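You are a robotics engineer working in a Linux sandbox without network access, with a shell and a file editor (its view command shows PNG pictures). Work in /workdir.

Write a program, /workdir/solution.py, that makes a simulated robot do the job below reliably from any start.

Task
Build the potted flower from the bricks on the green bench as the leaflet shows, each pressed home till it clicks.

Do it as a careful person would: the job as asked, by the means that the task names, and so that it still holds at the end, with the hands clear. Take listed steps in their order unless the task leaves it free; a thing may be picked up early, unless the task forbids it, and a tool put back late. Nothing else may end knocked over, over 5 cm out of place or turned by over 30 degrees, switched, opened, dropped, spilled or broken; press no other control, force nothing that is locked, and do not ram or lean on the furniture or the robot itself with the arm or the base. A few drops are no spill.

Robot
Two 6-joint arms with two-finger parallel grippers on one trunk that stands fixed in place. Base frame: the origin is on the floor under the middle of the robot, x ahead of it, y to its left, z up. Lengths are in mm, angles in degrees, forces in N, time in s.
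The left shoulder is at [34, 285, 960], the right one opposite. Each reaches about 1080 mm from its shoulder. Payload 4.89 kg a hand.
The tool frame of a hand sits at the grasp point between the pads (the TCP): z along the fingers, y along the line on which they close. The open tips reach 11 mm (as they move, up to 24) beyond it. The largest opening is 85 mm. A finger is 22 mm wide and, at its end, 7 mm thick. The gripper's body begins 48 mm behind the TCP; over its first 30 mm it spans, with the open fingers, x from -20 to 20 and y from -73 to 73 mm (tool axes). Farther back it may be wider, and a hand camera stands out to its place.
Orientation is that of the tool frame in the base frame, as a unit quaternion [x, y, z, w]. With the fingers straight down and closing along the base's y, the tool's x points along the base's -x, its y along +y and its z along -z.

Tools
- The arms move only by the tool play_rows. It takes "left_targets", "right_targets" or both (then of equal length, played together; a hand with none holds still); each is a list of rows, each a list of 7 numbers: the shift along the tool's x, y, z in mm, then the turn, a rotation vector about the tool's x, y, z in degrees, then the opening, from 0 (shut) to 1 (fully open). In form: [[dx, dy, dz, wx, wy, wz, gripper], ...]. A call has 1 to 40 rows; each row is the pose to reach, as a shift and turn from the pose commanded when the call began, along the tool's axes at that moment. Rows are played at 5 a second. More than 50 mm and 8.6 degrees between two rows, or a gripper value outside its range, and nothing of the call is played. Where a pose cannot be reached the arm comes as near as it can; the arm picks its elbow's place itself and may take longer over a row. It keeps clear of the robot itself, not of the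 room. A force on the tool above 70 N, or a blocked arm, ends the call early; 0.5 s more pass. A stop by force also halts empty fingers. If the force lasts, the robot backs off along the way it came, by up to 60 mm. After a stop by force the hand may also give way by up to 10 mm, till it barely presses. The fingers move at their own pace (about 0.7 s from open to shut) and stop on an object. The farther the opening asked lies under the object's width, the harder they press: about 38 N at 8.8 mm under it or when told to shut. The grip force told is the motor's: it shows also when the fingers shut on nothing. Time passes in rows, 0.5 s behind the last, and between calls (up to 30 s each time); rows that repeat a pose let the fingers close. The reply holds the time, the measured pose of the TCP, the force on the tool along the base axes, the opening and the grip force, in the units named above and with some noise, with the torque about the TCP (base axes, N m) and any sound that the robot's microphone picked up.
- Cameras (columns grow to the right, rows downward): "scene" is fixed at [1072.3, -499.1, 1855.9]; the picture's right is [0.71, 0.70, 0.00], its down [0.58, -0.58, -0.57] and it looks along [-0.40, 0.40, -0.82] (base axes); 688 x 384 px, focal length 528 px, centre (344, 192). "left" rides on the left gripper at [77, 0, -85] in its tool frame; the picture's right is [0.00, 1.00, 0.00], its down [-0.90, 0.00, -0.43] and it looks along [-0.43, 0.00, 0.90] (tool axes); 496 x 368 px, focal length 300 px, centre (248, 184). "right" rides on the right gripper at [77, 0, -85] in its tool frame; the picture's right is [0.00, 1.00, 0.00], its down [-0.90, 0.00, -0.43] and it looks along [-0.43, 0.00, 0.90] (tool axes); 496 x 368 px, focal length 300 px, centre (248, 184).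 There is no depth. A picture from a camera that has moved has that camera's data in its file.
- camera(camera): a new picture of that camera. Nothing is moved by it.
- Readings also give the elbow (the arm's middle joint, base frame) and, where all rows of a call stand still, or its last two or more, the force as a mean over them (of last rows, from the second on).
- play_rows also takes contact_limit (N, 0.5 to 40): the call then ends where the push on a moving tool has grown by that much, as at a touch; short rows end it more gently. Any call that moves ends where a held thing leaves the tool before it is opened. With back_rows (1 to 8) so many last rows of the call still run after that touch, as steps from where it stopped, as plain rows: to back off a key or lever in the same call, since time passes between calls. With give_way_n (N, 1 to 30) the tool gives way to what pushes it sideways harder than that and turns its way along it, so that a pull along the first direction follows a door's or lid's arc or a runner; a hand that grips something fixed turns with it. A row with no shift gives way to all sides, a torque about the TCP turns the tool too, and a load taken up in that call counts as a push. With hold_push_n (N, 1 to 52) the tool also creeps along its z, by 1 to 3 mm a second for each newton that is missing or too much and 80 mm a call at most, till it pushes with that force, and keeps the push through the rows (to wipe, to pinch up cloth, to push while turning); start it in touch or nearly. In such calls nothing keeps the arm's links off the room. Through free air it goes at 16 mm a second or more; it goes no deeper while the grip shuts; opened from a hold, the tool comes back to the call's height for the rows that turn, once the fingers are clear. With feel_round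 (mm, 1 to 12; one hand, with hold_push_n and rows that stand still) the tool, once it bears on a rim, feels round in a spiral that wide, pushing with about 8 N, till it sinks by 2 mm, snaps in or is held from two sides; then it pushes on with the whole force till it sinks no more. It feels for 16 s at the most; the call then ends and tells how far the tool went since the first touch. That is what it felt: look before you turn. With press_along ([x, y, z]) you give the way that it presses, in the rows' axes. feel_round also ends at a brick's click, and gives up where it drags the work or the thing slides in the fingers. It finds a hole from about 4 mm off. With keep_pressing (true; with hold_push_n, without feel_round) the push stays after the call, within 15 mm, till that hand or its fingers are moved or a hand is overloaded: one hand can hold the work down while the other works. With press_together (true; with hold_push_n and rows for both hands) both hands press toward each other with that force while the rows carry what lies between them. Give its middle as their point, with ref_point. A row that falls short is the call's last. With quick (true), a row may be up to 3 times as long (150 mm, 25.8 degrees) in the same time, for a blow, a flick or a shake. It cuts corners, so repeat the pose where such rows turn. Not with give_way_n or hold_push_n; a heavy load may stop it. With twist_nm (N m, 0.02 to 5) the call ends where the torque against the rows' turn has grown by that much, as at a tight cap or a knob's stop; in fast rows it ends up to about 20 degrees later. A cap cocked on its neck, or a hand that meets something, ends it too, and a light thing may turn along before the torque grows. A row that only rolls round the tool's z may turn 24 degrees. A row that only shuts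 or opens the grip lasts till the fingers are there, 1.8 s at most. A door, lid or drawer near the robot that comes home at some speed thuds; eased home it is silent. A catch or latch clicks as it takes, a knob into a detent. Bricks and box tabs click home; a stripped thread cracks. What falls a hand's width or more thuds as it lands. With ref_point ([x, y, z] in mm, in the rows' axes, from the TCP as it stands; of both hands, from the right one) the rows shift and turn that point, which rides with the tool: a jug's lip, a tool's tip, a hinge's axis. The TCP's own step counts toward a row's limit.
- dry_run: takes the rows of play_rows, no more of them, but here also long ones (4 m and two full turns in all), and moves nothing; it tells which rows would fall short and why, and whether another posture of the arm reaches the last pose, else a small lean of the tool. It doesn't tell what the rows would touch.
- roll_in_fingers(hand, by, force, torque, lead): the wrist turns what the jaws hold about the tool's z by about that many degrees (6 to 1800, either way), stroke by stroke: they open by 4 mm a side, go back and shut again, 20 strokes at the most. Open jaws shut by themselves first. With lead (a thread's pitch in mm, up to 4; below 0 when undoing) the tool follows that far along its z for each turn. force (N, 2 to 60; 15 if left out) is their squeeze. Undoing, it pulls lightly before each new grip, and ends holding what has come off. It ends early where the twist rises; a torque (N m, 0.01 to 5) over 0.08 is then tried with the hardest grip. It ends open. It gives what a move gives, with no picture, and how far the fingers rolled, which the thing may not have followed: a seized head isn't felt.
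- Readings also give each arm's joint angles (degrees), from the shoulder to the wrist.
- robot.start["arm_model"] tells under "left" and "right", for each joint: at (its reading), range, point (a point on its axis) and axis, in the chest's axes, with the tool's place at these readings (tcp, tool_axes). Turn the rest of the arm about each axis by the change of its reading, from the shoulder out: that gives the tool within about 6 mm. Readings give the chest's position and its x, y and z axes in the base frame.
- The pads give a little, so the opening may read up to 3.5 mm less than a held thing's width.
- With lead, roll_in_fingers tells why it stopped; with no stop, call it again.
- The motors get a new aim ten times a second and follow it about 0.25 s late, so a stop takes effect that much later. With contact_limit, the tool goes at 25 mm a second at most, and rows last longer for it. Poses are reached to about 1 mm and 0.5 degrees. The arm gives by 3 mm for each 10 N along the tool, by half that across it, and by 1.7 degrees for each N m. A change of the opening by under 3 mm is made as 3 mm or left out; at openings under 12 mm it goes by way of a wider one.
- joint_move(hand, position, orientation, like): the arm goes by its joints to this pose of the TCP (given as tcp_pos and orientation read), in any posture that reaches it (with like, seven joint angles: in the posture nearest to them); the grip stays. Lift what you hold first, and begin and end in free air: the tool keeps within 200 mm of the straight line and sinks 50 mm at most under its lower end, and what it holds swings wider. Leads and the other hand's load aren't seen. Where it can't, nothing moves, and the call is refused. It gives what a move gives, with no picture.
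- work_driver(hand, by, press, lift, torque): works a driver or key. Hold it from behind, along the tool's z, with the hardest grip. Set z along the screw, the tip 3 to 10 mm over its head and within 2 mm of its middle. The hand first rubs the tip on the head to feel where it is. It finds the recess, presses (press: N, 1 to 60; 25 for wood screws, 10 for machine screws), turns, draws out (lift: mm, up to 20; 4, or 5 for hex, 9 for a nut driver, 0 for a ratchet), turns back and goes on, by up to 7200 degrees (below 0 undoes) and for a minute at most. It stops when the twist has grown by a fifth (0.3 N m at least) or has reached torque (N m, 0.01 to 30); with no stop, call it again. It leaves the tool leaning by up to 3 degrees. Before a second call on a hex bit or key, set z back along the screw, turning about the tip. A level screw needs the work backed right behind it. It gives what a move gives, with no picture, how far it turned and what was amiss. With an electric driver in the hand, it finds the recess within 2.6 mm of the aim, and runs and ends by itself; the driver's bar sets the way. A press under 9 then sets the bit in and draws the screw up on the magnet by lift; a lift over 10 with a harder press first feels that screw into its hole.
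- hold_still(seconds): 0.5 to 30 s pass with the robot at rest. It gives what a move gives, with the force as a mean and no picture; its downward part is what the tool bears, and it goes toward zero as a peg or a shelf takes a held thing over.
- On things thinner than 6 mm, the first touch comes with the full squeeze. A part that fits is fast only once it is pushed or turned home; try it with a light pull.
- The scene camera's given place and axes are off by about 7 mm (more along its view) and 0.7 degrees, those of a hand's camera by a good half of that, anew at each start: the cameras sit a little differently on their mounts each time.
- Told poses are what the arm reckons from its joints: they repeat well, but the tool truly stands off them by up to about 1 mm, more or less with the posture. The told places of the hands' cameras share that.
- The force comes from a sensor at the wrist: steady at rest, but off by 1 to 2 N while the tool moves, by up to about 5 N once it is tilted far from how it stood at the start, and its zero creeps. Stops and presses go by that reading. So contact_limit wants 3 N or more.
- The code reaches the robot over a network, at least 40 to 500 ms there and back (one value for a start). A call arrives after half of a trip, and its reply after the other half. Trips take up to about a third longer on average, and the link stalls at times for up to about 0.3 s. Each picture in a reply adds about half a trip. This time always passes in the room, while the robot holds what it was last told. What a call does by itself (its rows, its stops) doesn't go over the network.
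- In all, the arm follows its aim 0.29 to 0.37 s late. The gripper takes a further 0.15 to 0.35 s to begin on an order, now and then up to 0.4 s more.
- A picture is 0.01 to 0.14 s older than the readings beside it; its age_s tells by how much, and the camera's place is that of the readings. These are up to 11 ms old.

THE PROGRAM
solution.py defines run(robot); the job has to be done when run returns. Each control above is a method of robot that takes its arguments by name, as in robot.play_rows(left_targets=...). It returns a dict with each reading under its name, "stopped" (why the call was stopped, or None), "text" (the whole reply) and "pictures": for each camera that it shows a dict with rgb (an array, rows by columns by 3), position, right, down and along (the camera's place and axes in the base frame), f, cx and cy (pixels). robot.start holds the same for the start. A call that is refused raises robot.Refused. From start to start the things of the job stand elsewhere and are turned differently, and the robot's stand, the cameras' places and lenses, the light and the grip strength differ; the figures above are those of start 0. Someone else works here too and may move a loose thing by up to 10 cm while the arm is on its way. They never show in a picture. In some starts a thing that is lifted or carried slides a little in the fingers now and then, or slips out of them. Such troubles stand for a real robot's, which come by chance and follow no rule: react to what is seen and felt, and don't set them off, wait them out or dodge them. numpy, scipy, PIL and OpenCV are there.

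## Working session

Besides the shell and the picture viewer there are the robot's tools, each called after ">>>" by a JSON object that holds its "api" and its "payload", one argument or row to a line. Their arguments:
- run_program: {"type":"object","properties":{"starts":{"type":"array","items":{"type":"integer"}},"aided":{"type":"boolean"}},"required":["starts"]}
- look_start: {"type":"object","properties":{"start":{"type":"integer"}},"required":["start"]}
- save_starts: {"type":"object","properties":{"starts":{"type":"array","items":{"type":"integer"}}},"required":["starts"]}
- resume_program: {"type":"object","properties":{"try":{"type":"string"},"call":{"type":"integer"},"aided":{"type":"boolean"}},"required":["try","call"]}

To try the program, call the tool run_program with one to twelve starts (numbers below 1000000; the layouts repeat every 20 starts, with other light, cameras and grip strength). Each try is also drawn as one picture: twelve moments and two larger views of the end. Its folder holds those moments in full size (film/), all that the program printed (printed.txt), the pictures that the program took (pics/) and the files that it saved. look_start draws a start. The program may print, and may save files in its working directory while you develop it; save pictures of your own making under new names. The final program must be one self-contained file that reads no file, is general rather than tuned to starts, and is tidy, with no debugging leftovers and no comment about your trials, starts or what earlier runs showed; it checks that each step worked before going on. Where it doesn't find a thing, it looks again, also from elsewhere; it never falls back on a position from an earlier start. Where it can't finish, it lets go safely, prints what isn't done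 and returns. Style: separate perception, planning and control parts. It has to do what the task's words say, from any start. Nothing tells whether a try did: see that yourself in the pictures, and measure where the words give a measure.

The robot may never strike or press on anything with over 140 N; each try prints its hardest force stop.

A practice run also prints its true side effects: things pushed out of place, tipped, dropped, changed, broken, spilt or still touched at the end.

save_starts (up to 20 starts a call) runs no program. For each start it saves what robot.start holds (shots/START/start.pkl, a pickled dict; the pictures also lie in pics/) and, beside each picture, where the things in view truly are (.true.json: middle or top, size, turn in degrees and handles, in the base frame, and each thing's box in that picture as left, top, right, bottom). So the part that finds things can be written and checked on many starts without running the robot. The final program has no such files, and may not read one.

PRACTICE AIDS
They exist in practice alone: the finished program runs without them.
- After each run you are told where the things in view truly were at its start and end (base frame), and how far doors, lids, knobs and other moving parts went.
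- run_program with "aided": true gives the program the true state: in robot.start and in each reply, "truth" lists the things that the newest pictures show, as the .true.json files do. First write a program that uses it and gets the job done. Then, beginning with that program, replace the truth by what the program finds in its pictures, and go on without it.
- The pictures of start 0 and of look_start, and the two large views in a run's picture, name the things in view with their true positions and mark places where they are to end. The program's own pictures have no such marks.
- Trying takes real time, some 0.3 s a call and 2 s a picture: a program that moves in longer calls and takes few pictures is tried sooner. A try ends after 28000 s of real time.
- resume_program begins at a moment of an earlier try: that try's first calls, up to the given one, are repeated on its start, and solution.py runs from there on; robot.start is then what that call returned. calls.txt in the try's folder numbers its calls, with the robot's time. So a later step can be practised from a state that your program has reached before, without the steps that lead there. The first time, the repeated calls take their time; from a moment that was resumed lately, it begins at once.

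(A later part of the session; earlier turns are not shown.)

```bash
cd /workdir && cat src/b_see3.py
```

```text
Fit = namedtuple("Fit", "part edges filled covered seen")


def grown(mask, pixels):
    return cv2.dilate(np.uint8(mask), cv2.getStructuringElement(cv2.MORPH_ELLIPSE, (2 * pixels + 1,) * 2)) > 0


def opened(mask, pixels):
    """The mask without its thin shreds."""
    return cv2.morphologyEx(np.uint8(mask), cv2.MORPH_OPEN, np.ones((pixels, pixels), np.uint8)) > 0


def closed(mask, pixels):
    """The mask without its small holes."""
    return cv2.morphologyEx(np.uint8(mask), cv2.MORPH_CLOSE, np.ones((pixels, pixels), np.uint8)) > 0


def colour_mask(view, colour):
    return closed(opened(view.shows(colour, "grey") if colour in ("black", "white") else view.shows(colour), 3), 5)


Blob = namedtuple("Blob", "mask middle inland")


def blobs(view, mask, ground, level, least=200, most=16000):
    """The mask's patches of a likely size (in square mm), each with the share of its rim that lies on the ground."""
    count, numbers, stats, middles = cv2.connectedComponentsWithStats(np.uint8(mask))
    for number in range(1, count):
        area = stats[number, cv2.CC_STAT_AREA]
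        if area > 40 and least < area / view.scale_at(view.on_level(middles[number], level)) ** 2 < most:
            patch = numbers == number
            rim = grown(patch, 7) & ~grown(patch, 3) & view.open_field
            if rim.any() and ground[rim].mean() > 0.2:
                yield Blob(patch, middles[number], ground[rim].mean())


def blob_frame(view, blob, level):
    """The middle and the diagonal of the smallest rectangle round a blob, seen as lying at that level."""
    middle, sides, _ = cv2.minAreaRect(np.float32(view.on_level(np.argwhere(blob)[:, ::-1] + 0.5, level)[:, :2]))
    return middle, np.hypot(*sides)


def weigh(view, part, mask, free, others):
    """How far a part's edges and silhouette agree with the picture and with the mask of its colour."""
    match, shape = judge_loose(view, part, others), view.silhouette([part])
    near = grown(shape, min(int(6 * view.scale_at(part.middle)), 20) + 2)
    common, shown = (shape & mask).sum(), (shape & free).sum()
    return Fit(part, match.edges, common / max(shown, 1), (common + 1) / ((near & mask).sum() + 1),
               min(match.seen, shown / max(shape.sum(), 1)))


def merit(fit):
    return 1.5 * fit.edges + fit.filled + fit.covered


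def fit_blob(view, blob, free, kind, bench, others):
    """The best way for a part to stand upright on the bench in a blob."""
    middle, diagonal = blob_frame(view, blob, bench + kind.height / 2)
    is_whole = not (grown(blob, 3) & ~free).any()
    radius = np.clip((diagonal - np.hypot(*kind.size[:2])) / 2, 7 if is_whole else kind.size[0] / 2, 50)
    frame = find_near(view, [Part(kind, np.eye(4))], level_pose(*middle, bench, 0), radius,
                      np.arange(0, kind.symmetry, 7.5), others, view.spread)
    return weigh(view, Part(kind, frame), blob, free, others)


def parts_in_blob(view, blob, free, colour, bench, others):
    """The upright parts that explain a blob."""
    found, kinds = [], [kind for kind in KINDS if kind.colour == colour]
    while blob.sum() > 60 and len(found) < 4:
        best = max((fit_blob(view, blob, free, kind, bench, others) for kind in kinds), key=merit)
        taken = grown(view.silhouette([best.part]), 2)
        could_be_longer = best.part.kind.long < max(kind.long for kind in kinds)
        if (best.seen < 0.7 or best.edges < 0.6 or best.filled < 0.65 or best.covered < 0.78 or merit(best) < 2.65
                or could_be_longer and free[grown(taken, 2)].mean() < 0.97):
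            break
        found.append(put_down(best.part, bench))
        blob = opened(blob & ~taken, 5)
    return found


class Outline:
    """What one view tells of a part that lies at an odd angle: the patch it must cover, and where it cannot be."""

    WAYS = np.stack([np.cos(np.arange(16) * np.pi / 8), np.sin(np.arange(16) * np.pi / 8)])

    def __init__(self, view, patch, allowed, spot):
        self.view, self.patch, self.scale = view, patch, view.scale_at(spot)
        pixels = np.argwhere(patch)[:, ::-1] + 0.5
        self.middle, self.extent = pixels.mean(0), (pixels @ self.WAYS).max(0)
        self.astray = cv2.distanceTransform(np.uint8(~allowed), cv2.DIST_L2, 3)

    def misfit(self, points):
        """For each set of corner points: the mean square (mm) of how far it strays and how far it falls short."""
        pixels = self.view.project(points)
        misses = (self.view.look_up(self.astray, pixels), self.extent - (pixels @ self.WAYS).max(1))
        return sum(np.mean(np.clip(miss / self.scale, 0, 12) ** 2, 1) for miss in misses)


def meeting_point(outlines, guess):
    """The point nearest to the rays through the middles of the outlines."""
    weight, pull = 0.002 * np.eye(3), 0.002 * guess
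    for outline in outlines:
        eye = outline.view.camera[:3, 3]
        ray = outline.view.on_level(outline.middle, guess[2]) - eye
        across = np.eye(3) - np.outer(ray, ray) / (ray @ ray)
        weight, pull = weight + across, pull + across @ eye
    return np.linalg.solve(weight, pull)


def poses_in_outlines(outlines, kind, spot, bench, others):
    """A few different poses in which a part would show in these outlines, found by a random search."""
    studs = CORNERS[1::2] * (*(kind.size[:2] / 2 - 4.6), kind.top) if kind.studded else np.zeros((0, 3))
    body = np.vstack([CORNERS, CORNERS[:4] * (0, 1, 1)]) + (0, 0, 1)
    shape = np.vstack([body * kind.size / 2, studs]) - (0, 0, kind.top / 2)
    solids = [(part.pose @ pose((0, 0, part.kind.height / 2)), part.kind.size / 2) for part in others
              if np.linalg.norm(part.middle - spot) < 110]
    dice = np.random.default_rng(0)

    def misfit(turns, middles):
        points = middles[:, None] + shape @ turns.transpose(0, 2, 1)
        inner = np.concatenate([points, (points + middles[:, None]) / 2], 1)
        sunk = np.minimum(box_gaps(inner, 0.0, solids, 0.0), points[..., 2].min(1) - bench)
        return sum(outline.misfit(points) for outline in outlines) + 0.3 * sunk ** 2

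    turns = Rotation.from_quat(dice.normal(size=(4000, 4))).as_matrix()
    middles = spot + dice.normal(0, 4, (len(turns), 3))
    kept = np.argsort(misfit(turns, middles))[:400:4]
    turns, middles, chains = turns[kept], middles[kept], np.arange(len(kept))
    for step in np.geomspace(1, 0.06, 30):
        change = step * dice.normal(size=(16, len(chains), 6)) * (np.arange(16) > 0)[:, None, None]
        turns = Rotation.from_rotvec(0.16 * change[..., :3].reshape(-1, 3)).as_matrix() @ np.tile(turns, (16, 1, 1))
        middles = (middles + 4 * change[..., 3:]).reshape(-1, 3)
        costs = misfit(turns, middles)
        kept = costs.reshape(16, -1).argmin(0) * len(chains) + chains
        turns, middles, costs = turns[kept], middles[kept], costs[kept]
    frames = []
    for turn, middle in zip(turns[np.argsort(costs)], middles[np.argsort(costs)]):
        frame = pose(middle)
        frame[:3, :3] = turn
        if all(turn_between(frame @ pose(turn=(0, 0, angle)), other) > 12
               for other in frames for angle in range(0, 360, kind.symmetry)):
            frames += [frame, frame @ pose(turn=(180, 0, 0))]
    return [frame @ pose((0, 0, -kind.top / 2)) for frame in frames[:8]]


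def levelled(part, bench):
    """The part laid flat on the bench, if it nearly lies so."""
    axis = np.abs(part.pose[2, :3]).argmax()
    up = part.pose[:3, axis] * np.sign(part.pose[2, axis])
    if up[2] < np.cos(np.radians(3)) or part.lowest > bench + 2.5:
        return part
    turn = pose(part.middle, np.degrees(np.cross(up, (0, 0, 1)))) @ pose(-part.middle)
    return put_down(Part(part.kind, turn @ part.pose), bench)


def locate(outlines, kinds, spot, bench, others):
    """The part, lying at any angle and height, that best explains the outlines of several views; or None."""
    views, fits = [outline.view for outline in outlines], []
    for kind in kinds:
        for frame in poses_in_outlines(outlines, kind, spot, bench, others):
            part = Part(kind, frame)
            part = Part(kind, settle(views, [Part(kind, np.eye(4))], frame, (4,) * 3 + (8,) * 3, others,
                                     pose(part.middle), (7, 5) + FINE_REACHES))
            matches = [judge_loose(view, part, others) for view in views]
            covered = [grown(outline.view.silhouette([part]), 2)[outline.patch].mean() for outline in outlines]
            if part.lowest > bench - 3 and not any(clash(part, other) for other in others):
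                fits.append(Fit(part, *np.mean(matches, 0)[:2], np.mean(covered), 1.0))
    best = max(fits, key=merit, default=None)
    if best is None or best.edges < 0.55 or best.filled < 0.6 or best.covered < 0.85:
        return None
    return levelled(best.part, bench)


def held_pose(view, held):
    """Where the part truly sits between the fingers (tool frame), or None if it does not show there."""
    group, expected = [Part(held.kind, np.eye(4))], view.tool @ held.pose
    pivot = view.tool @ pose(held.middle)
    fits = [settle([view], group, expected, (3, 1, 0.4, 0.3, 0.4, 0.5), pivot=pivot),
            settle([view], group, expected, (5, 1, 4, 0.5, 6, 0.7), pivot=pivot, reaches=(7, 5) + FINE_REACHES)]
    scores = [judge(view, moved(group, fit)).edges for fit in fits]
    if max(scores) < 0.75:
        trials = [pivot @ pose((x, 0, z), (0, pitch, 0)) @ inverse(pivot) @ expected for x in range(-18, 19, 3)
                  for z in range(-3, 16, 3) for pitch in range(-30, 31, 6)]
        rough = sweep(view, group, trials, shift_grid(3, 1.5))
        fits.append(settle([view], group, rough, (5, 1, 4, 0.5, 6, 0.7), pivot=pivot))
        scores.append(judge(view, moved(group, fits[-1])).edges)
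    has_slid = np.linalg.norm(fits[1][:3, 3] - fits[0][:3, 3]) > 1.2 or turn_between(*fits[:2]) > 1.2
    scores[0] += 0.0 if has_slid else 0.05
    return inverse(view.tool) @ fits[np.argmax(scores)] if max(scores) > 0.6 else None


def seat_pose(view, top, held):
    """Where the next part belongs. The plant may lean a little, so only its top layers are gone by."""
    place, model = SLOTS[top.built].place, assembly(np.eye(4), top.built)
    upper = [part for part in model if part.pose[2, 3] + part.kind.height > place[2, 3] - BRICK - 2]
    lower = moved([part for part in model if part not in upper], top.base)
    seat = settle([view], upper, top.base, (1.5, 1.5, 0.4, 0.3, 0.3, 1), held + lower,
                  pose(carry(top.base, place[:3, 3])), FINE_REACHES[1:]) @ place
    return level_pose(*seat[:3, 3], heading(seat[:3, 0]))


def plant_came_along(before, after, top, held):
    """Whether the plant has left its place between two views, for which the hand rose with the held part."""
    def support(view, frame):
        return judge(view, moved(model, frame), moved([held], view.tool)).edges

    model = assembly(np.eye(4), top.built)
    frame = find_near(before, model, top.base, 15, (-6, 0, 6), moved([held], before.tool), before.spread)
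    lifted = after.tool @ inverse(before.tool) @ frame
    print("   stick", np.round([support(before, frame), support(after, frame), support(after, lifted)], 2))  # DEBUG
    return support(after, frame) < max(support(after, lifted), 0.8 * support(before, frame), 0.55)


def part_in_slot(view, base, number):
    """A slot's part as it shows in the view, and how well it shows."""
    *below, part = assembly(base, number + 1)
    part = Part(part.kind, settle([view], [Part(part.kind, np.eye(4))], part.pose, (0.7, 0.7, 3, 1, 1, 0.7), below,
                                  pose(part.middle), (7, 5) + FINE_REACHES))
    return part, judge(view, [part], below)


def is_borne_out(match):
    return match.edges > 0.7 and match.colour > 0.45 and match.seen > 0.5


def calibrate(views, base):
    """How the camera truly sits against its told place, from close views of the bare base plate; None if unsure."""
    plate = [Part(BASE, np.eye(4))]
    fits = [(view, find_near(view, plate, base, 18, range(-6, 7, 3), spread=ANY_HEIGHT)) for view in views]
    fits = [(view, fit) for view, fit in fits if judge(view, moved(plate, fit)).edges > 0.65]
    corners, spread = corners_of(plate[0].box), np.array([4, 4, 10, 0.4, 0.4, 0.4, 20, 20, 20])

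    def sights(numbers):
        frame = base @ level_pose(*numbers[6:8], 0, numbers[8])
        return [(view, view.told @ pose(numbers[:3], numbers[3:6]), plate, frame, ()) for view, _ in fits]

    def misses(numbers):
        return np.array([view.pinhole(carry(inverse(camera) @ frame, corners)) - view.project(carry(fit, corners))
                         for (view, camera, _, frame, _), (_, fit) in zip(sights(numbers), fits)])

    while len(fits) >= 3:
        rough = least_squares(lambda numbers: np.append(misses(numbers), numbers / spread), np.zeros(9)).x
        errors = np.mean(misses(rough) ** 2, (1, 2))
        if np.sqrt(errors.mean()) < 1.2:
            numbers = rough + align(lambda change: sights(rough + change), spread, FINE_REACHES[2:])
            return pose(numbers[:3], numbers[3:6])
        del fits[errors.argmax()]
    return None


CELL = 15.0
CELLS = np.stack(np.meshgrid(np.arange(0, 1230, CELL), np.arange(-1230, 1230, CELL), indexing="ij"), -1)
Clue = namedtuple("Clue", "colour spot")


def cells_near(spot, radius):
    return np.linalg.norm(CELLS - spot[:2], axis=2) < radius


def well_seen(cameras, points):
    """For each hand camera and point: whether a part there would show whole and large enough."""
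    local = (points - cameras[:, None, :3, 3]) @ cameras[:, :3, :3]
    depth = np.maximum(local[..., 2], 1.0)
    return ((depth < 480) & (np.abs(local[..., 0]) + 40 < 0.78 * depth)
            & (local[..., 1] - 40 > -0.58 * depth) & (local[..., 1] + 20 < 0.16 * depth))


class Worktop:
    """What the pictures so far tell about the bench and the things on it."""

    def __init__(self):
        self.height = USUAL_BENCH_HEIGHT
        self.leaflet, self.leaflet_margin, self.caution = None, 30.0, 1.0
        self.base, self.built = None, 0
        self.loose, self.clues = [], []
        self.fresh, self.plant_is_fresh = [], False
        self.cluttered, self.hinted = np.zeros((2, *CELLS.shape[:2]), bool)
        self.looked, self.bench_votes = np.zeros((2, *CELLS.shape[:2]))

    @property
    def cells(self):
        return np.dstack([CELLS, np.full(CELLS.shape[:2], self.height)])

    @property
    def bare(self):
        return self.bench_votes > 0

    @property
    def plant(self):
        return [] if self.base is None else assembly(self.base, self.built)

    @property
    def fixtures(self):
        return [] if self.leaflet is None else leaflet_boxes(self.leaflet, self.leaflet_margin * self.caution)

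    @property
    def interest(self):
        """How much each cell is worth looking at."""
        return (0.02 + grown(self.bare, 4) + 40 * self.hinted) * 0.1 ** self.looked

    def parts(self, without=None, built=None):
        """The loose parts but one and the plant, as it is or when it has grown so far."""
        plant = self.plant if built is None else assembly(self.base, built)
        return plant + [part for part in self.loose if part is not without]

    def missing(self, held=()):
        """The kinds of which fewer lie in sight than the rest of the flower needs."""
        needed, known = [slot.kind for slot in SLOTS[self.built:]], [part.kind for part in (*self.loose, *held)]
        return [kind for kind in KINDS if needed.count(kind) > known.count(kind)]

    def hint(self, spot, radius, afresh=True):
        near = cells_near(spot, radius)
        self.hinted |= near
        if afresh:
            self.looked[near] = 0

    def add_clue(self, colour, spot):
        """Notes a place where a part of that colour seems to be, though it could not be made out."""
        self.clues = [clue for clue in self.clues if clue.colour != colour or np.linalg.norm(clue.spot - spot) > 40]
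        self.clues.append(Clue(colour, spot))

    def doubt(self, part):
        """Forgets a part that was not as expected, so that it is looked for afresh."""
        self.loose = [other for other in self.loose if other is not part]
        self.hint(part.middle, 130)

    def set_height(self, height):
        lift = pose((0, 0, height - self.height))
        self.height, self.base, self.loose = height, lift @ self.base, moved(self.loose, lift)

    def unexplained(self, view, parts):
        """A mask of the picture without the leaflet and these parts."""
        known = view.cover(corners_of(box) for box in self.fixtures[:1]) | grown(view.silhouette(parts), 2)
        return view.open_field & ~known

    def spot_behind(self, view, pixel):
        """Where the middle of a part that shows at this pixel may be: on the plant, or else on the bench."""
        ray = view.on_level(pixel, self.height + np.arange(170, 9, -5)[:, None])
        gaps = box_gaps(ray[:, None], 0.0, [part.box for part in self.plant], 20.0)
        return next((spot for spot, gap in zip(ray, gaps) if gap < 6), ray[-1])

    def note_bench(self, view, held=()):
        """Lets the view vote on each cell: for it if it shows the bench, against it if it shows something unknown."""
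        count, numbers, stats, _ = cv2.connectedComponentsWithStats(np.uint8(opened(view.shows("bench"), 3)))
        if count > 1:
            bench = closed(numbers == 1 + stats[1:, cv2.CC_STAT_AREA].argmax(), 5) & view.open_field
            votes = np.where(bench, 1, -1 * self.unexplained(view, [*self.parts(), *held]))
            self.bench_votes = np.clip(self.bench_votes + view.look_up(votes, view.project(self.cells)), -3, 3)

    def take_overview(self, view):
        """From the fixed camera: where the bench lies, and where something of a wanted colour shows."""
        self.note_bench(view)
        free, level = self.unexplained(view, self.plant + self.loose), self.height + 10
        for colour in {kind.colour for kind in self.missing() + [BASE]}:
            for blob in blobs(view, colour_mask(view, colour) & free, view.shows("bench"), level, least=400):
                self.hint(view.on_level(blob.middle, level), 20)

    def take_in(self, view, held=()):
        """From a hand's camera: brings the plant and the loose parts up to date."""
        self.follow_plant(view, list(held))
        free = self.unexplained(view, self.plant + list(held))
        self.follow_loose(view, free, list(held))
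        self.note_bench(view, held)
        in_sight = view.look_up(free, view.project(self.cells))
        self.looked += in_sight & well_seen(view.camera[None], self.cells.reshape(-1, 3)).reshape(in_sight.shape)

    def follow_plant(self, view, held):
        model, found = assembly(np.eye(4), self.built), None
        in_front = held + [part for part in self.loose if not part.stands_on(self.height)]

        def fit(parts, guess, radius, angles):
            frame = find_near(view, parts, guess, radius, angles, in_front, view.spread)
            match = judge(view, moved(parts, frame), in_front)
            return frame if match.edges > 0.65 and match.colour > 0.5 and match.seen > 0.5 else None

        is_due = self.base is not None and judge(view, self.plant, in_front).seen > 0.5
        if is_due:
            found = fit(model, self.base, 6, (0,))
        if is_due and found is None and not held:
            found = fit(assembly(np.eye(4), self.built + 1), self.base, 6, (0,))
        if found is None:
            yaw, level = 0 if self.base is None else heading(self.base[:3, 0]), self.height + PLATE
            blue = colour_mask(view, BASE.colour) & self.unexplained(view, held if is_due else held + self.plant)
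            for blob in blobs(view, blue, view.shows("bench"), level, least=900):
                guess = level_pose(*blob_frame(view, blob.mask, level)[0], self.height, yaw)
                if found is None:
                    guess = find_near(view, model, guess, 40, range(-42, 43, 6), in_front, view.spread)
                    found = fit(model, guess, 8, (-3, 0, 3))
        self.plant_is_fresh = found is not None
        if found is not None:
            self.base = level_pose(*found[:2, 3], self.height, heading(found[:3, 0]))
        elif is_due:
            self.hint(self.base[:3, 3], 150, afresh=False)

    def follow_part(self, view, part, mask, free, others):
        """Whether a known part is due to show in the view, and the part as it shows there or None."""
        on_bench = part.stands_on(self.height)
        if (view.blur_at(part.middle) > 2 * part.blur + 2
                or (weigh(view, part, mask, free, others) if on_bench else judge(view, [part], others)).seen < 0.5):
            return False, None
        frame = find_near(view, [Part(part.kind, np.eye(4))], part.pose, 4, (0,), others, view.spread)
        if on_bench:
            fit = weigh(view, Part(part.kind, frame), mask, free, others)
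            shows = fit.covered > 0.88 and (fit.edges > 0.8 or fit.edges > 0.68 and merit(fit) > 2.6)
        else:
            match = judge(view, [Part(part.kind, frame)], others)
            shows = match.edges > 0.55 and match.colour > 0.55
        return True, put_down(Part(part.kind, frame), part.lowest) if shows else None

    def sharpest(self, view, part):
        """The part as it was just seen, unless that agrees with what a sharper picture has told."""
        blur = view.blur_at(part.middle)
        return next((old for old in self.loose if old.kind == part.kind and 1.5 * old.blur < blur
                     and distance(old.pose, part.pose) < 4 * blur), Part(part.kind, part.pose, blur))

    def follow_loose(self, view, free, held):
        others = self.plant + held
        masks = {kind.colour: colour_mask(view, kind.colour) & free for kind in KINDS}
        fresh, unseen = [], []
        for part in self.loose:
            is_due, seen = self.follow_part(view, part, masks[part.kind.colour], free, others)
            if seen:
                fresh.append(seen)
            elif is_due and view.shows("bench")[view.silhouette([part]) & view.open_field].mean() > 0.6:
                self.hint(part.middle, 130)
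            else:
                unseen.append(part)
        if self.plant_is_fresh and self.built < len(SLOTS) and not held:
            part, match = part_in_slot(view, self.base, self.built)
            if is_borne_out(match):
                fresh = [other for other in fresh if not clash(part, other)] + [part]
        free, puzzles = free & ~grown(view.silhouette(fresh), 2), []
        ground = view.shows("bench") | grown(view.silhouette(fresh + others), 2)
        for colour, mask in masks.items():
            for blob in blobs(view, mask & free, ground, self.height + 10):
                found = parts_in_blob(view, blob.mask, free, colour, self.height, others)
                fresh += [part for part in found if not any(clash(part, other) for other in fresh + others)]
                if not found and blob.inland > 0.6 and not view.look_up(view.silhouette(unseen), blob.middle):
                    puzzles.append(Clue(colour, self.spot_behind(view, blob.middle)))
        self.fresh = fresh = list(dict.fromkeys(self.sharpest(view, part) for part in fresh))
        self.loose = fresh + [part for part in unseen if not any(clash(part, other) for other in fresh)]
        for clue in puzzles:
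            self.add_clue(*clue)
        self.clues = [clue for clue in self.clues
                      if not any(part.kind.colour == clue.colour and np.linalg.norm(part.middle - clue.spot) < 25
                                 for part in fresh)]

    def outline_near(self, view, colour, spot):
        """The outline of the unexplained patch of that colour that shows nearest to a spot, or None."""
        known, mask = self.plant + self.loose, colour_mask(view, colour)
        free, scale, pixel = self.unexplained(view, known), view.scale_at(spot), view.project(spot)
        ground = view.shows("bench") | ~free
        near = [blob for blob in blobs(view, opened(mask & free, 3), ground, spot[2], least=60)
                if np.linalg.norm(blob.middle - pixel) < 90 * scale and blob.inland > 0.45]
        if not near:
            return None
        main = min(near, key=lambda blob: np.linalg.norm(blob.middle - pixel) / np.sqrt(blob.mask.sum()))
        hiding = view.silhouette([part for part in known if part.kind.colour != colour and part.kind != BASE])
        return Outline(view, main.mask, mask | hiding | ~view.open_field, spot)

    def add_stray(self, outlines, colour, spot):
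        """Makes out a missing part from its outlines in several views."""
        kinds = [kind for kind in self.missing() if kind.colour == colour]
        part = locate(outlines, kinds, spot, self.height, self.plant + self.loose)
        if part:
            self.loose.append(part)


def clash(first, second):
    """Whether two parts would have to stand in each other."""
    def inside(part, other):
        frame, half = other.box
        core = carry(part.box[0], np.vstack([CORNERS, np.zeros(3)]) * np.maximum(part.box[1] - 6, 0))
        return (np.abs(carry(inverse(frame), core)) < half).all(1).any()

    return inside(first, second) or inside(second, first)
```

```bash
cd /workdir && sed -n 100,125p src/b_see.py; cat src/c_plan.py
```

```text
        usual = np.median(image[bench], 0) if bench.sum() > 500 else BENCH_COLOUR
        for _ in range(2):
            weighted = np.dstack([image, np.ones_like(hue)]) * bench[..., None]
            local = cv2.GaussianBlur(cv2.resize(weighted, None, fx=0.125, fy=0.125, interpolation=cv2.INTER_AREA),
                                     (0, 0), 4)
            local = cv2.resize((local[..., :3] + 0.02 * usual) / (local[..., 3:] + 0.02), tuple(self.size))
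            hue, saturation, value = cv2.split(cv2.cvtColor(image / local * BENCH_COLOUR / 150, cv2.COLOR_RGB2HSV))
            bench = (hue > 95) & (hue < 175) & (saturation > 0.115) & (saturation < 0.36) & (value > 0.4)
        hue = (hue + 40) % 360 - 40
        pale = saturation < 0.115
        tests = {"bench": bench,
                 "white": (saturation < 0.2) & (value > 1.15),
                 "black": ((saturation < 0.38) & (value < 0.45)) | (pale & (value < 0.7)),
                 "grey": pale,
                 "red": (hue < 11) & (saturation > 0.2),
                 "orange": (hue < 34) & (saturation > 0.25),
                 "yellow": (hue > 34) & (hue < 65) & (saturation > 0.3),
                 "green": (hue > 105) & (hue < 165) & (saturation > 0.36),
                 "blue": (hue > 200) & (hue < 255)}
        return np.select(list(tests.values()), [LABELS[name] for name in tests]).astype(np.uint8)

    def shows(self, *colours):
        return np.any([self.labels == LABELS[colour] for colour in colours], 0) & self.open_field

    @cached_property
    def slopes(self):


# ======================================================================================================
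# Planning
# ======================================================================================================

ROW_SHIFT, ROW_TURN = 40.0, 7.5
ROLL_LIMIT, ROLL_SPARE = 173.0, 6.0
AMPLE_GAP, TRAVEL_MARGIN, ARM_MARGIN = 30.0, 8.0, 4.0
HAND_OVER_BENCH, LINKS_OVER_BENCH = 3.0, 45.0
TIP_CLEARANCE, OPENING_SPARE = 0.8, 12.0
LOOK_HEIGHT, LIFT, ABOVE_LEAFLET = 55.0, 30.0, 340.0
BUILDER, EASY_REACH = "right", (420.0, 880.0)
TILT_RANGE, EASY_TRANSFER = (-52.0, 80.0), 6.0
ROUTE_RISES = (0, 15, 30, 50, 75, 105, 140, 180, 230, 290, 350)
PARKING = {"right": tool_pose((280, -560, 1250), -30), "left": tool_pose((317, 727, 1320), 70)}

Arm = namedtuple("Arm", "reached azimuth centres radii")


def arm_azimuth(side, wrists):
    """The heading of the arm's plane with the wrist at these places."""
    way = wrists - ARM_FOOT[side]
    spread = np.maximum(np.hypot(way[:, 0], way[:, 1]), WRIST_ASIDE + 1)
    return heading(way) - ARM_INWARD[side] * np.degrees(np.arcsin(WRIST_ASIDE / spread))


def arm_links(side, tools, roll_spare=ROLL_SPARE):
    """For a stack of tool poses: whether the arm reaches them, its heading, and balls that cover its links."""
    foot, approach = ARM_FOOT[side], tools[:, :3, 2]
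    wrist = tools[:, :3, 3] - WRIST_TO_TCP * approach - foot
    azimuth = np.radians(arm_azimuth(side, wrist + foot))
    out = np.stack([np.cos(azimuth), np.sin(azimuth), 0 * azimuth], 1)
    across = np.stack([-np.sin(azimuth), np.cos(azimuth), 0 * azimuth], 1)
    ahead = np.cross(approach, across)
    ahead /= np.maximum(np.linalg.norm(ahead, axis=1, keepdims=True), 1e-6)
    aside = ARM_INWARD[side] * across
    knuckle = wrist - WRIST_AHEAD * ahead
    forearm_end = knuckle - WRIST_ASIDE * aside
    span = np.linalg.norm(forearm_end, axis=1)
    rise = np.arctan2(forearm_end[:, 2], np.sum(forearm_end * out, 1))
    rise += np.arccos(np.clip((UPPER_ARM ** 2 + span ** 2 - FOREARM ** 2) / (2 * UPPER_ARM * span), -1, 1))
    elbow = UPPER_ARM * (out * np.cos(rise)[:, None] + np.outer(np.sin(rise), (0, 0, 1)))
    roll = np.degrees(np.arctan2(np.sum(tools[:, :3, 1] * ahead, 1), np.sum(tools[:, :3, 1] * across, 1)))
    reached = ((span < UPPER_ARM + FOREARM - 3) & (span > 150) & (np.abs(roll) < ROLL_LIMIT - roll_spare)
               & (np.abs(np.sum(approach * across, 1)) < 0.93))
    links = ((0.6 * elbow + 138 * aside, elbow + 138 * aside, 56, 4), (elbow, elbow + 160 * aside, 60, 4),
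             (elbow, forearm_end, 46, 12), (forearm_end - 35 * aside, knuckle, 48, 6),
             (knuckle - 30 * ahead, wrist, 48, 5), (wrist - 25 * approach, wrist + 125 * approach, 42, 6))
    centres = [a[:, None] + (b - a)[:, None] * np.linspace(0, 1, count)[:, None] for a, b, _, count in links]
    radii = np.concatenate([np.full(count, float(radius)) for _, _, radius, count in links])
    return Arm(reached, np.degrees(azimuth), np.concatenate(centres, 1) + foot, radii)


def part_balls(held):
    """Balls in the tool frame that cover a held part."""
    half = held.kind.size[:2] / 2 - 3
    grid = [(x, y, z) for x in np.linspace(-1, 1, 2 * held.kind.long + 1) * half[0]
            for y in np.linspace(-1, 1, 3) * half[1] for z in (3.0, held.kind.top - 3)]
    return np.c_[carry(held.pose, grid), np.full(len(grid), 3.0)]


def place_balls(tools, balls):
    return balls[:, :3] @ tools[:, :3, :3].transpose(0, 2, 1) + tools[:, None, :3, 3]


def glide(side, start, goal, shift=ROW_SHIFT, turn=ROW_TURN):
    """Poses on the straight way from start to goal, one for each row, turning the way the wrist allows."""
    ends = np.stack([start, goal])
    azimuths = arm_azimuth(side, ends[:, :3, 3] - WRIST_TO_TCP * ends[:, :3, 2])
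    angles = np.array([yaw_and_tilt(start), yaw_and_tilt(goal)])
    angles[:, 0] = azimuths + wrap(angles[:, 0] - azimuths)
    way, swing = goal[:3, 3] - start[:3, 3], angles[1] - angles[0]
    count = max(1, int(np.ceil(max(np.linalg.norm(way) / shift, np.linalg.norm(swing) / turn))))
    while True:
        shares = np.concatenate([[0], (np.arange(count) + 0.5) / count if count > 1 else [], [1]])
        places = start[:3, 3] + np.outer(shares, way)
        sway = arm_azimuth(side, places)
        sway -= sway[0] + shares * (sway[-1] - sway[0])
        yaws, tilts = angles[0, 0] + shares * swing[0] + sway, angles[0, 1] + shares * swing[1]
        if np.hypot(np.diff(yaws), np.diff(tilts)).max() <= turn + 0.3:
            return [*tool_pose(places, yaws, tilts)[1:-1], goal]
        count += 1


def overhead(side, tool, height):
    """Poses at that height over the tool: straight above, drawn toward the arm's foot, turned or swung outward."""
    if tool[2, 3] > height - 1:
        return [tool]
    above, (yaw, tilt) = np.append(tool[:2, 3], height), yaw_and_tilt(tool)
    inward = (ARM_FOOT[side] - above) * (1, 1, 0)
    outward = ARM_INWARD[side] * np.cross((0, 0, 1), inward)
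    return [tool_pose(above + pull * inward + swing * outward, yaw + turn, tilt) for pull, swing, turn
            in ((0, 0, 0), (0.1, 0, 0), (0.25, 0, 0), (0.05, 0, -25), (0.05, 0, 25), (0.05, 0.08, 0))]


def outward_at(side, tool):
    """The level direction from the arm's foot to the tool."""
    way = (tool[:3, 3] - ARM_FOOT[side]) * (1, 1, 0)
    return way / np.linalg.norm(way)


def swung_out(side, start, goal):
    """The pose half way between two, moved away from the arm's foot so that the way bends round it."""
    way = [start, *glide(side, start, goal)]
    middle = way[len(way) // 2]
    return shifted(middle, outward_at(side, middle) * distance(start, goal) / 6)


class Room:
    """What an arm has to keep clear of: its stand, the bench, the leaflet, and all parts or the given ones."""

    def __init__(self, top, side=BUILDER, parts=None):
        self.side, self.bench = side, top.height
        self.boxes = stand_boxes(side) + top.fixtures + [part.box for part in (top.parts() if parts is None else parts)]

    def gaps(self, tools, opening, held=None, roll_spare=ROLL_SPARE):
        """Per tool pose: the gap left by the fingers and what they hold, and that of the rest of the arm."""
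        tools = np.asarray(tools)
        arm = arm_links(self.side, tools, roll_spare)
        fingers, body = hand_balls(round(opening))
        if held is not None:
            fingers = np.vstack([fingers, part_balls(held)])
        centres = np.concatenate([arm.centres, place_balls(tools, body)], 1)
        radii = np.concatenate([arm.radii, body[:, 3]])
        floor = self.bench + np.repeat([LINKS_OVER_BENCH, HAND_OVER_BENCH], [len(arm.radii), len(body)])
        is_possible = arm.reached & (centres[..., 2] - radii > floor).all(1)
        finger_gap = box_gaps(place_balls(tools, fingers), fingers[:, 3], self.boxes, AMPLE_GAP)
        return finger_gap, np.where(is_possible, box_gaps(centres, radii, self.boxes, AMPLE_GAP), -np.inf)

    def gap(self, tools, opening, held=None, roll_spare=ROLL_SPARE):
        return np.minimum(*self.gaps(tools, opening, held, roll_spare))

    def gap_from_above(self, tools, opening, held=None, roll_spare=ROLL_SPARE):
        """Per tool pose: the least gap on the last stretch of the way down to it."""
        stack = np.concatenate([shifted(np.asarray(tools), (0, 0, height)) for height in (0, 20, LOOK_HEIGHT)])
        fingers, arm = self.gaps(stack, opening, held, roll_spare)
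        return np.minimum(fingers, arm - ARM_MARGIN).reshape(3, -1).min(0)

    def route(self, start, goal, opening, held=None):
        """The lowest clear way from start to goal as a list of row poses, or None."""
        ends, known = self.gap([start, goal], opening, held, 0), {}

        def is_clear(*stops):
            for first, second in pairwise(stops):
                leg = first.tobytes() + second.tobytes()
                if leg not in known:
                    known[leg] = self.gap(glide(self.side, first, second, 15.0), opening, held, 0).min()
                if first is not second and known[leg] < min(margin, max(ends.min(), -AMPLE_GAP) - 0.5):
                    return False
            return True

        low, high = sorted([start[2, 3], goal[2, 3]])
        lowest = self.bench + ABOVE_LEAFLET if high > self.bench + 1.4 * ABOVE_LEAFLET else low
        for margin, rise in product((TRAVEL_MARGIN, 1.0) if ends[1] >= 0 else (), ROUTE_RISES):
            ups = islice((up for up in overhead(self.side, start, lowest + rise) if is_clear(start, up)), 2)
            downs = islice((down for down in overhead(self.side, goal, lowest + rise) if is_clear(down, goal)), 2)
            for up, down in product(ups, downs):
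                for stops in ((up, down), (up, swung_out(self.side, up, down), down)):
                    if is_clear(*stops):
                        legs = [leg for leg in pairwise((start, *stops, goal)) if leg[0] is not leg[1]]
                        return [tool for leg in legs for tool in glide(self.side, *leg)]
        return None


def facing_yaw(side, spots):
    """The tool's yaw that has the camera on the near side and the wrist in the middle of its range."""
    return heading(np.asarray(spots) - ARM_FOOT[side])


def effort(start, tools):
    """A rough measure of how long the way to each pose takes."""
    return np.linalg.norm(tools[:, :3, 3] - start[:3, 3], axis=1) / 2500 + (1 - tools[:, :3, 0] @ start[:3, 0]) / 8


def vantages(top, start, visited, lowest):
    """Poses of the builder's hand over the bench, best first by how much of interest its camera would newly see."""
    places = top.cells[::5, ::5][(grown(top.bare, 5) | cells_near(np.array([550, -50]), 250))[::5, ::5]]
    places = np.vstack([places + (0, 0, max(height, lowest)) for height in (190, 280)])
    tools = np.vstack([tool_pose(places, facing_yaw(BUILDER, places) + yaw) for yaw in (-90, -30, 30, 90, 160)])
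    tools = tools[arm_links(BUILDER, tools).reached]
    for earlier in visited:
        far = np.linalg.norm(tools[:, :3, 3] - earlier[:3, 3], axis=1) > 120
        tools = tools[far | (tools[:, :3, 0] @ earlier[:3, 0] < 0.7)]
    interest = top.interest.ravel()
    chosen = np.argsort(-interest)[:1500]
    points = np.float32(top.cells.reshape(-1, 3)[chosen])
    gains = np.concatenate([well_seen(np.float32(batch @ CAMERA_MOUNT), points) @ interest[chosen]
                            for batch in np.array_split(tools, 10)])
    return tools[np.argsort(-gains / (1 + effort(start, tools)))[:200]]


def close_ups(spot, start, eyes):
    """Poses of the builder's hand that show a spot from near by, best first: from another side than the eyes."""
    sight = carry(CAMERA_MOUNT, np.outer((190, 260, 340), (0, -0.17, 1)))
    yaws, tilts, depths = (grid.ravel() for grid in np.meshgrid(np.arange(0, 360, 20), (-25, 0, 20, 45), range(3)))
    tools = tool_pose((0, 0, 0), yaws, tilts)
    tools[:, :3, 3] = spot - np.einsum("nij,nj->ni", tools[:, :3, :3], sight[depths])
    lines = (tools @ CAMERA_MOUNT)[:, :3, 3] - spot
    lines /= np.linalg.norm(lines, axis=1, keepdims=True)
    sameness = np.max([lines @ (eye - spot) / np.linalg.norm(eye - spot) for eye in eyes] + [0 * tilts + 0.55], 0)
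    return tools[np.argsort(effort(start, tools) + 0.15 * depths + np.abs(tilts) / 300 + 2 * sameness)]


def calibration_poses(top):
    """Close views of the base plate that differ in turn, height, offset and tilt."""
    middle = top.base[:3, 3]
    for yaw, ahead, aside, height, tilt in ((-100, 40, 25, 100, 0), (-45, 0, 0, 65, 0), (-20, 75, -55, 160, 0),
                                            (0, 15, 0, 90, 20), (45, 20, 0, 70, 0), (90, 50, -20, 95, 0),
                                            (145, 10, 0, 75, 0)):
        frame = level_pose(*middle, facing_yaw(BUILDER, middle) + yaw)
        yield tool_pose(carry(frame, (ahead, aside, height)), heading(frame[:3, 0]), tilt)


Style = namedtuple("Style", "tilt skew slide lift", defaults=(0, 0, 0, 0))
Grasp = namedtuple("Grasp", "side part style tool width breadth opening")


def grips(part, bench, style=Style()):
    """Tool poses that have the part between the fingers by two opposite walls, with its width and its breadth there.

    The tool may tilt about the closing line, stand askew to the walls, slide along them and hold them higher up.
    """
    corners, floor = corners_of(part.box), bench + TIP_CLEARANCE + FINGER_WIDTH / 2 * abs(np.sin(np.radians(style.tilt)))
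    low, high = corners[:, 2].min(), corners[:, 2].max()
    tip_height = max(floor, (low + high) / 2 - 5.2, high - 28) + style.lift
    for line, width, length in zip(part.pose[:3, :2].T, part.kind.size[:2], part.kind.size[1::-1]):
        if abs(line[2]) < 0.5 and width < FULL_OPENING - 12 and abs(style.slide) < length / 2 - 10:
            for side in (line, -line):
                tool = tool_pose((0, 0, 0), heading(side) - 90 + style.skew, style.tilt)
                tip = part.middle + 3 * tool[:3, 2] + style.slide * np.cross(side, (0, 0, 1))
                tool[:3, 3] = (*tip[:2], tip_height) - tip_reach(width) * tool[:3, 2]
                yield tool, width, np.ptp(corners @ tool[:3, 1])


def grasps(room, part, styles):
    """The grasps in these styles that the arm can make, each with the gap that it leaves."""
    spare = OPENING_SPARE if room.side == BUILDER else 2 * OPENING_SPARE
    found = [Grasp(room.side, part, style, tool, width, breadth, min(FULL_OPENING, 2 * np.ceil((breadth + spare) / 2)))
             for style in styles for tool, width, breadth in grips(part, room.bench, style)]
    options = []
    for opening in {grasp.opening for grasp in found}:
        group = [grasp for grasp in found if grasp.opening == opening and grasp.breadth < opening - 6]
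        if group:
            options += zip(group, room.gap_from_above([grasp.tool for grasp in group], opening))
    return [(grasp, gap) for grasp, gap in options if gap > 0.5]


def regrasp(top, grasp):
    """The same grasp on the part as the newest picture shows it, or None if it is no longer about there."""
    for part in top.fresh:
        if part.kind == grasp.part.kind and part.pose[:3, 2] @ grasp.part.pose[:3, 2] > 0.95:
            for tool, width, breadth in grips(part, top.height, grasp.style):
                if (width == grasp.width and distance(tool, grasp.tool) < 12 and turn_between(tool, grasp.tool) < 12
                        and Room(top, grasp.side, top.parts(part)).gap_from_above([tool], grasp.opening, None, 0)[0] > -0.5):
                    return grasp._replace(part=part, tool=tool, breadth=breadth)
    return None


def as_held(grasp):
    """The part in the tool frame."""
    return Part(grasp.part.kind, inverse(grasp.tool) @ grasp.part.pose)


def discredit(grasp, failed):
    """A cost for being like one of the grasps that have failed."""
    return 4 * sum(distance(grasp.tool, tool) < 15 and turn_between(grasp.tool, tool) < 8 for tool in failed)


def seatings(top, number, held, width):
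    """The turns of a held part in its slot at which the fingers and the arm stay clear, with tool pose and gap."""
    slot, room = SLOTS[number], Room(top, BUILDER, top.parts(built=number))
    turns = [level_pose(0, 0, 0, angle) for angle in range(0, 360, slot.kind.symmetry)]
    tools = top.base @ slot.place @ np.array(turns) @ inverse(held.pose)
    fingers, _ = room.gaps(tools, width + 1)
    _, arm = room.gaps(np.vstack([tools, shifted(tools, (0, 0, LOOK_HEIGHT))]), width + OPENING_SPARE)
    return [(turn, tool, gap) for turn, tool, finger_gap, gap in zip(turns, tools, fingers, arm.reshape(2, -1).min(0))
            if finger_gap > -0.5 and gap > ARM_MARGIN]


def is_held_square(held):
    """Whether the part sits so in the fingers that a push along them goes straight through its middle."""
    return -held.pose[2, 2] > np.cos(np.radians(4)) and abs(held.middle[0]) < 6


def neighbour_clearance(top):
    """A small level shift away from a part of the same layer that is already in place."""
    slot, before = SLOTS[top.built], SLOTS[top.built - 1]
    away = top.base[:3, :3] @ slot.place[:3, 3] * (1, 1, 0)
    return 1.5 * away / np.linalg.norm(away) if before.step == slot.step else np.zeros(3)


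def push_range(number):
    """The least and the most force for a slot's part. One that juts out levers on the stem, so it gets what it needs."""
    firm = min(30, 8 + 3 * len(studs_under(number)))
    return 0 if SLOTS[number].kind == SHORT_PETAL else firm, firm


def lies_in_slot(top, part):
    """Whether a loose part sits over the studs of the next slot, so that it only has to be pressed."""
    slot = SLOTS[top.built]
    offset = inverse(top.base @ slot.place) @ part.pose
    return (part.kind == slot.kind and np.hypot(*offset[:2, 3]) < 2 and abs(offset[2, 3] - 2) < 4.5
            and offset[2, 2] > 0.99 and abs(wrap(heading(offset[:3, 0]), slot.kind.symmetry)) < 4)


def is_on_plant(top, part):
    """Whether a part lies on the plant or hangs close over it."""
    balls = part_balls(part)
    lowered = balls[:, :3] - np.outer((10, 20, 30), (0, 0, 1))[:, None]
    return box_gaps(lowered, balls[:, 3], [other.box for other in top.plant], AMPLE_GAP).min() < 0


def prying_poses(top, side, tool, held, width):
    """Poses that lean a stuck part over its edge, in the direction in which the base plate gives most hold."""
    underside, options = corners_of(moved([held], tool)[0].box)[::2], []
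    lean = np.degrees(np.arctan(50 / max(underside[:, 2].min() - top.height, 75)))
    for angle in range(0, 360, 20):
        way, axis = level_pose(0, 0, 0, angle)[:3, :2].T
        pivot = underside[(underside @ way).argmax()]
        tools = [pose(pivot, share * lean * axis) @ pose(-pivot) @ tool for share in np.linspace(0, 1, 25)]
        if Room(top, side).gaps(tools, width, None, 0)[1].min() > 0:
            options.append((((corners_of(top.plant[0].box) - pivot) @ way).max(), tools))
    return max(options, key=itemgetter(0), default=(0, [tool]))[1]


def pressing_poses(top, number, start):
    """Poses of the shut fingertips on a slot's part: over the middle of what bears it, then over its ends.

    Above the stem a push on an end would lever the bloom off, so there the middle is pressed twice.
    """
    slot, studs = SLOTS[number], studs_under(number)
    frame = top.base @ slot.place @ pose((*studs.mean(0), slot.kind.top + tip_reach(0)))
    tools = tool_pose(frame[:3, 3], heading(frame[:3, 0]) + np.arange(0, 360, 90))
    gaps = Room(top).gaps(tools, 0)[1]
    tool = min(zip(tools, gaps), key=lambda way: awkwardness(*way) + turn_between(start, way[0]) / 100)[0]
    is_pot = all(other.kind != STEM for other in SLOTS[:number + 1])
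    return [shifted(tool, frame[:3, 0] * x) for x in ((0, -PITCH, PITCH) if is_pot else (0, 0))]


def awkwardness(tool, gap):
    """Small where the wrist is near the middle of its range and the arm has room."""
    return abs(wrap(yaw_and_tilt(tool)[0] - facing_yaw(BUILDER, tool[:3, 3]))) / 60 + max(0, 25 - gap) / 5


def direct_grasps(top, part, number, others):
    """The grasps from straight above that let the builder set the part in a slot, as (cost, grasp)."""
    if part.stands_on(top.height):
        for grasp, gap in grasps(Room(top, BUILDER, others), part, [Style()]):
            ways = seatings(top, number, as_held(grasp), grasp.width)
            if ways:
                yield (min(awkwardness(*way[1:]) for way in ways) + awkwardness(grasp.tool, AMPLE_GAP)
                       + max(0, 6 - gap) + (grasp.width > 40), grasp)


def is_handy(top, part, without):
    """Whether the builder can take the part from straight above, even when the plant has grown up to its slot."""
    numbers = [number for number in range(top.built, len(SLOTS)) if SLOTS[number].kind == part.kind]
    return all(any(direct_grasps(top, part, number, top.parts(without, number))) for number in numbers[-1:])


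def orient_base(top):
    """Of the two ways that the leaves can point on the square base plate, picks the one with more room to work."""
    def cost(base):
        top.base, total = base, 0.0
        for number, slot in enumerate(SLOTS):
            total += min((awkwardness(tool, gap) for grip, width, _ in grips(Part(slot.kind, np.eye(4)), 0.0)
                          for _, tool, gap in seatings(top, number, Part(slot.kind, inverse(grip)), width)),
                         default=100)
        return total

    top.base = min(turned(top.base, (0, 90)), key=cost)


def free_spots(top, radius, near, without=None):
    """Places on the bench, well in from its edge; the best first: near by and with free bench for that radius."""
    bench = top.bare
    for part in top.loose + top.plant[:1]:
        bench |= cells_near(part.middle, part.kind.size[0] / 2 + 2 * CELL)
    bench = closed(np.pad(bench, 5), 5)[5:-5, 5:-5] & ~top.cluttered
    inland = cv2.distanceTransform(np.uint8(np.pad(bench, 1)), cv2.DIST_L2, 5)[1:-1, 1:-1] * CELL
    spots = top.cells[inland > radius + CELL]
    clearance = box_gaps(spots[:, None] + (0, 0, 5), 0.0, Room(top, BUILDER, top.parts(without)).boxes, radius)
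    cost = np.linalg.norm(spots - near, axis=1) + 12 * (radius - clearance)
    return spots[[index for index in np.argsort(cost) if clearance[index] > radius / 2]]


def fingertip_height(tool, opening):
    """The height of the fingers' lowest corner."""
    return tool[2, 3] + tip_reach(opening) * tool[2, 2] - FINGER_WIDTH / 2 * abs(tool[2, 0])


def landing(held, width, spot, yaw, tilt):
    """The tool pose that sets a held part down on the spot, as low as part and fingers allow."""
    tool = tool_pose((0, 0, 0), yaw, tilt)
    part = moved([held], tool)[0]
    return shifted(tool, spot - (*part.middle[:2], min(part.lowest, fingertip_height(tool, width))))


def landings(top, side, held, width, start, tilt, without=None):
    """Tool poses that set a held part down on free bench in the builder's easy reach, those near the start first."""
    room, roll = Room(top, side, top.parts(without)), wrap(yaw_and_tilt(start)[0] - facing_yaw(side, start[:3, 3]))
    spots = free_spots(top, np.hypot(*held.kind.size[:2]) / 2 + 18, start[:3, 3], without)
    reach = np.linalg.norm((spots - ARM_FOOT[BUILDER])[:, :2], axis=1)
    spots = spots[(np.linalg.norm(spots - top.base[:3, 3], axis=1) > 150)
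                  & (reach > EASY_REACH[0]) & (reach < EASY_REACH[1])]
    rolls = sorted((roll, *range(-150, 151, 30)), key=lambda other: abs(other - roll))
    for spot in spots[:240:2]:
        tools = np.array([landing(held, width, spot, facing_yaw(side, spot) + yaw, tilt) for yaw in rolls])
        yield from tools[room.gap_from_above(tools, width + OPENING_SPARE, held) > 6][:5:2]


def righting_tilts(held):
    """Tilts of the tool at which a held part would come down with its studs up or, from upside down, on the way."""
    level = np.degrees(np.arctan2(held.pose[0, 2], -held.pose[2, 2]))
    short = (0, 90) if held.kind.height == BRICK else (0, 30, 58, 68)
    for rest in short:
        tilts = [tilt for tilt in wrap(level + np.array([-rest, rest])) if TILT_RANGE[0] < tilt < TILT_RANGE[1]]
        yield from ((tilt, rest) for tilt in dict.fromkeys(tilts))


Transfer = namedtuple("Transfer", "cost grasp landing")


def transfer_options(top, part, others, failed):
    """Grasps of either arm, as (cost, grasp, the tilt at which to set the part down again); the cheapest first."""
    stands, options = part.stands_on(top.height), []
    styles = [Style(*style) for style in product((0, 15, 25, 35, 45, 55, 70, -15, -30, -45, -51),
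                                                 (0, -12, 12, -24, 24) if stands else (0, -20, 20),
                                                 (0, -16, 16, -32, 32), (0,) if stands else (0, 2, 5))]
    lean = np.degrees(np.arccos(np.clip(part.pose[2, 2], -1, 1)))
    for side in ARM_FOOT:
        options += sorted(((grasp_cost(grasp, gap) + abs(tilt) / 30 + rest / 20 + discredit(grasp, failed), grasp, tilt)
                           for grasp, gap in grasps(Room(top, side, others), part, styles)
                           for tilt, rest in righting_tilts(as_held(grasp))
                           if rest == 0 or rest < lean - 45 or part.lowest > top.height + 2), key=itemgetter(0))[:8]
    return sorted(options, key=itemgetter(0))


def grasp_cost(grasp, gap):
    tilt, skew, slide, lift = np.abs(grasp.style)
    return (tilt / 30 + skew / 6 + slide / 8 + lift / 2 + max(0, 10 - gap) / 2 + 5 * abs(as_held(grasp).pose[1, 2])
            + 4 * (grasp.side != BUILDER))


def lands_well(top, part, without):
    """Whether a part that is set down so can be taken from there, or else has yet to be turned upright anyway."""
    return not part.upright or is_handy(top, put_down(part, top.height), without)


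def plan_transfer(top, part, starts, failed):
    """A grasp and a landing pose that bring a part within the builder's reach or nearer to upright, or None."""
    for cost, grasp, tilt in transfer_options(top, part, top.parts(part), failed):
        room, held = Room(top, grasp.side, top.parts(part)), as_held(grasp)
        if room.route(starts[grasp.side], shifted(grasp.tool, (0, 0, LOOK_HEIGHT)), FULL_OPENING):
            tools = islice(landings(top, grasp.side, held, grasp.width, grasp.tool, tilt, part), 36)
            for tool in islice((tool for tool in tools if lands_well(top, moved([held], tool)[0], part)), 4):
                if room.route(shifted(grasp.tool, (0, 0, LIFT)), shifted(tool, (0, 0, LIFT)), grasp.width, held):
                    return Transfer(cost, grasp, tool)
    return None


def make_way(top, part, cost, failed):
    """The loose parts that bar a grasp on this one at much less than that cost; their places are to stay free."""
    for least, grasp, _ in transfer_options(top, part, top.plant, failed)[:1]:
        if least < cost - 3:
            for spot in carry(grasp.tool, [(0, 0, 0), (0, 0, -100), CAMERA_MOUNT[:3, 3]]):
                top.cluttered |= cells_near(spot, 60)
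            return [other for other in top.loose if other is not part
                    and Room(top, grasp.side, [other]).gap_from_above([grasp.tool], grasp.opening)[0] < 6]
    return []


def best_transfer(top, parts, starts, failed):
    """The easiest transfer of one of these parts or, if none is easy, of a part that is in their way; or None."""
    def cheapest(choice):
        return min(filter(None, (plan_transfer(top, part, starts, failed) for part in choice)),
                   key=itemgetter(0), default=Transfer(np.inf, None, None))

    plan = cheapest(parts)
    if plan.cost > EASY_TRANSFER:
        blockers = [other for part in parts for other in make_way(top, part, plan.cost, failed)]
        plan = min(plan, cheapest(blockers), key=itemgetter(0))
    return plan if plan.grasp else None
```

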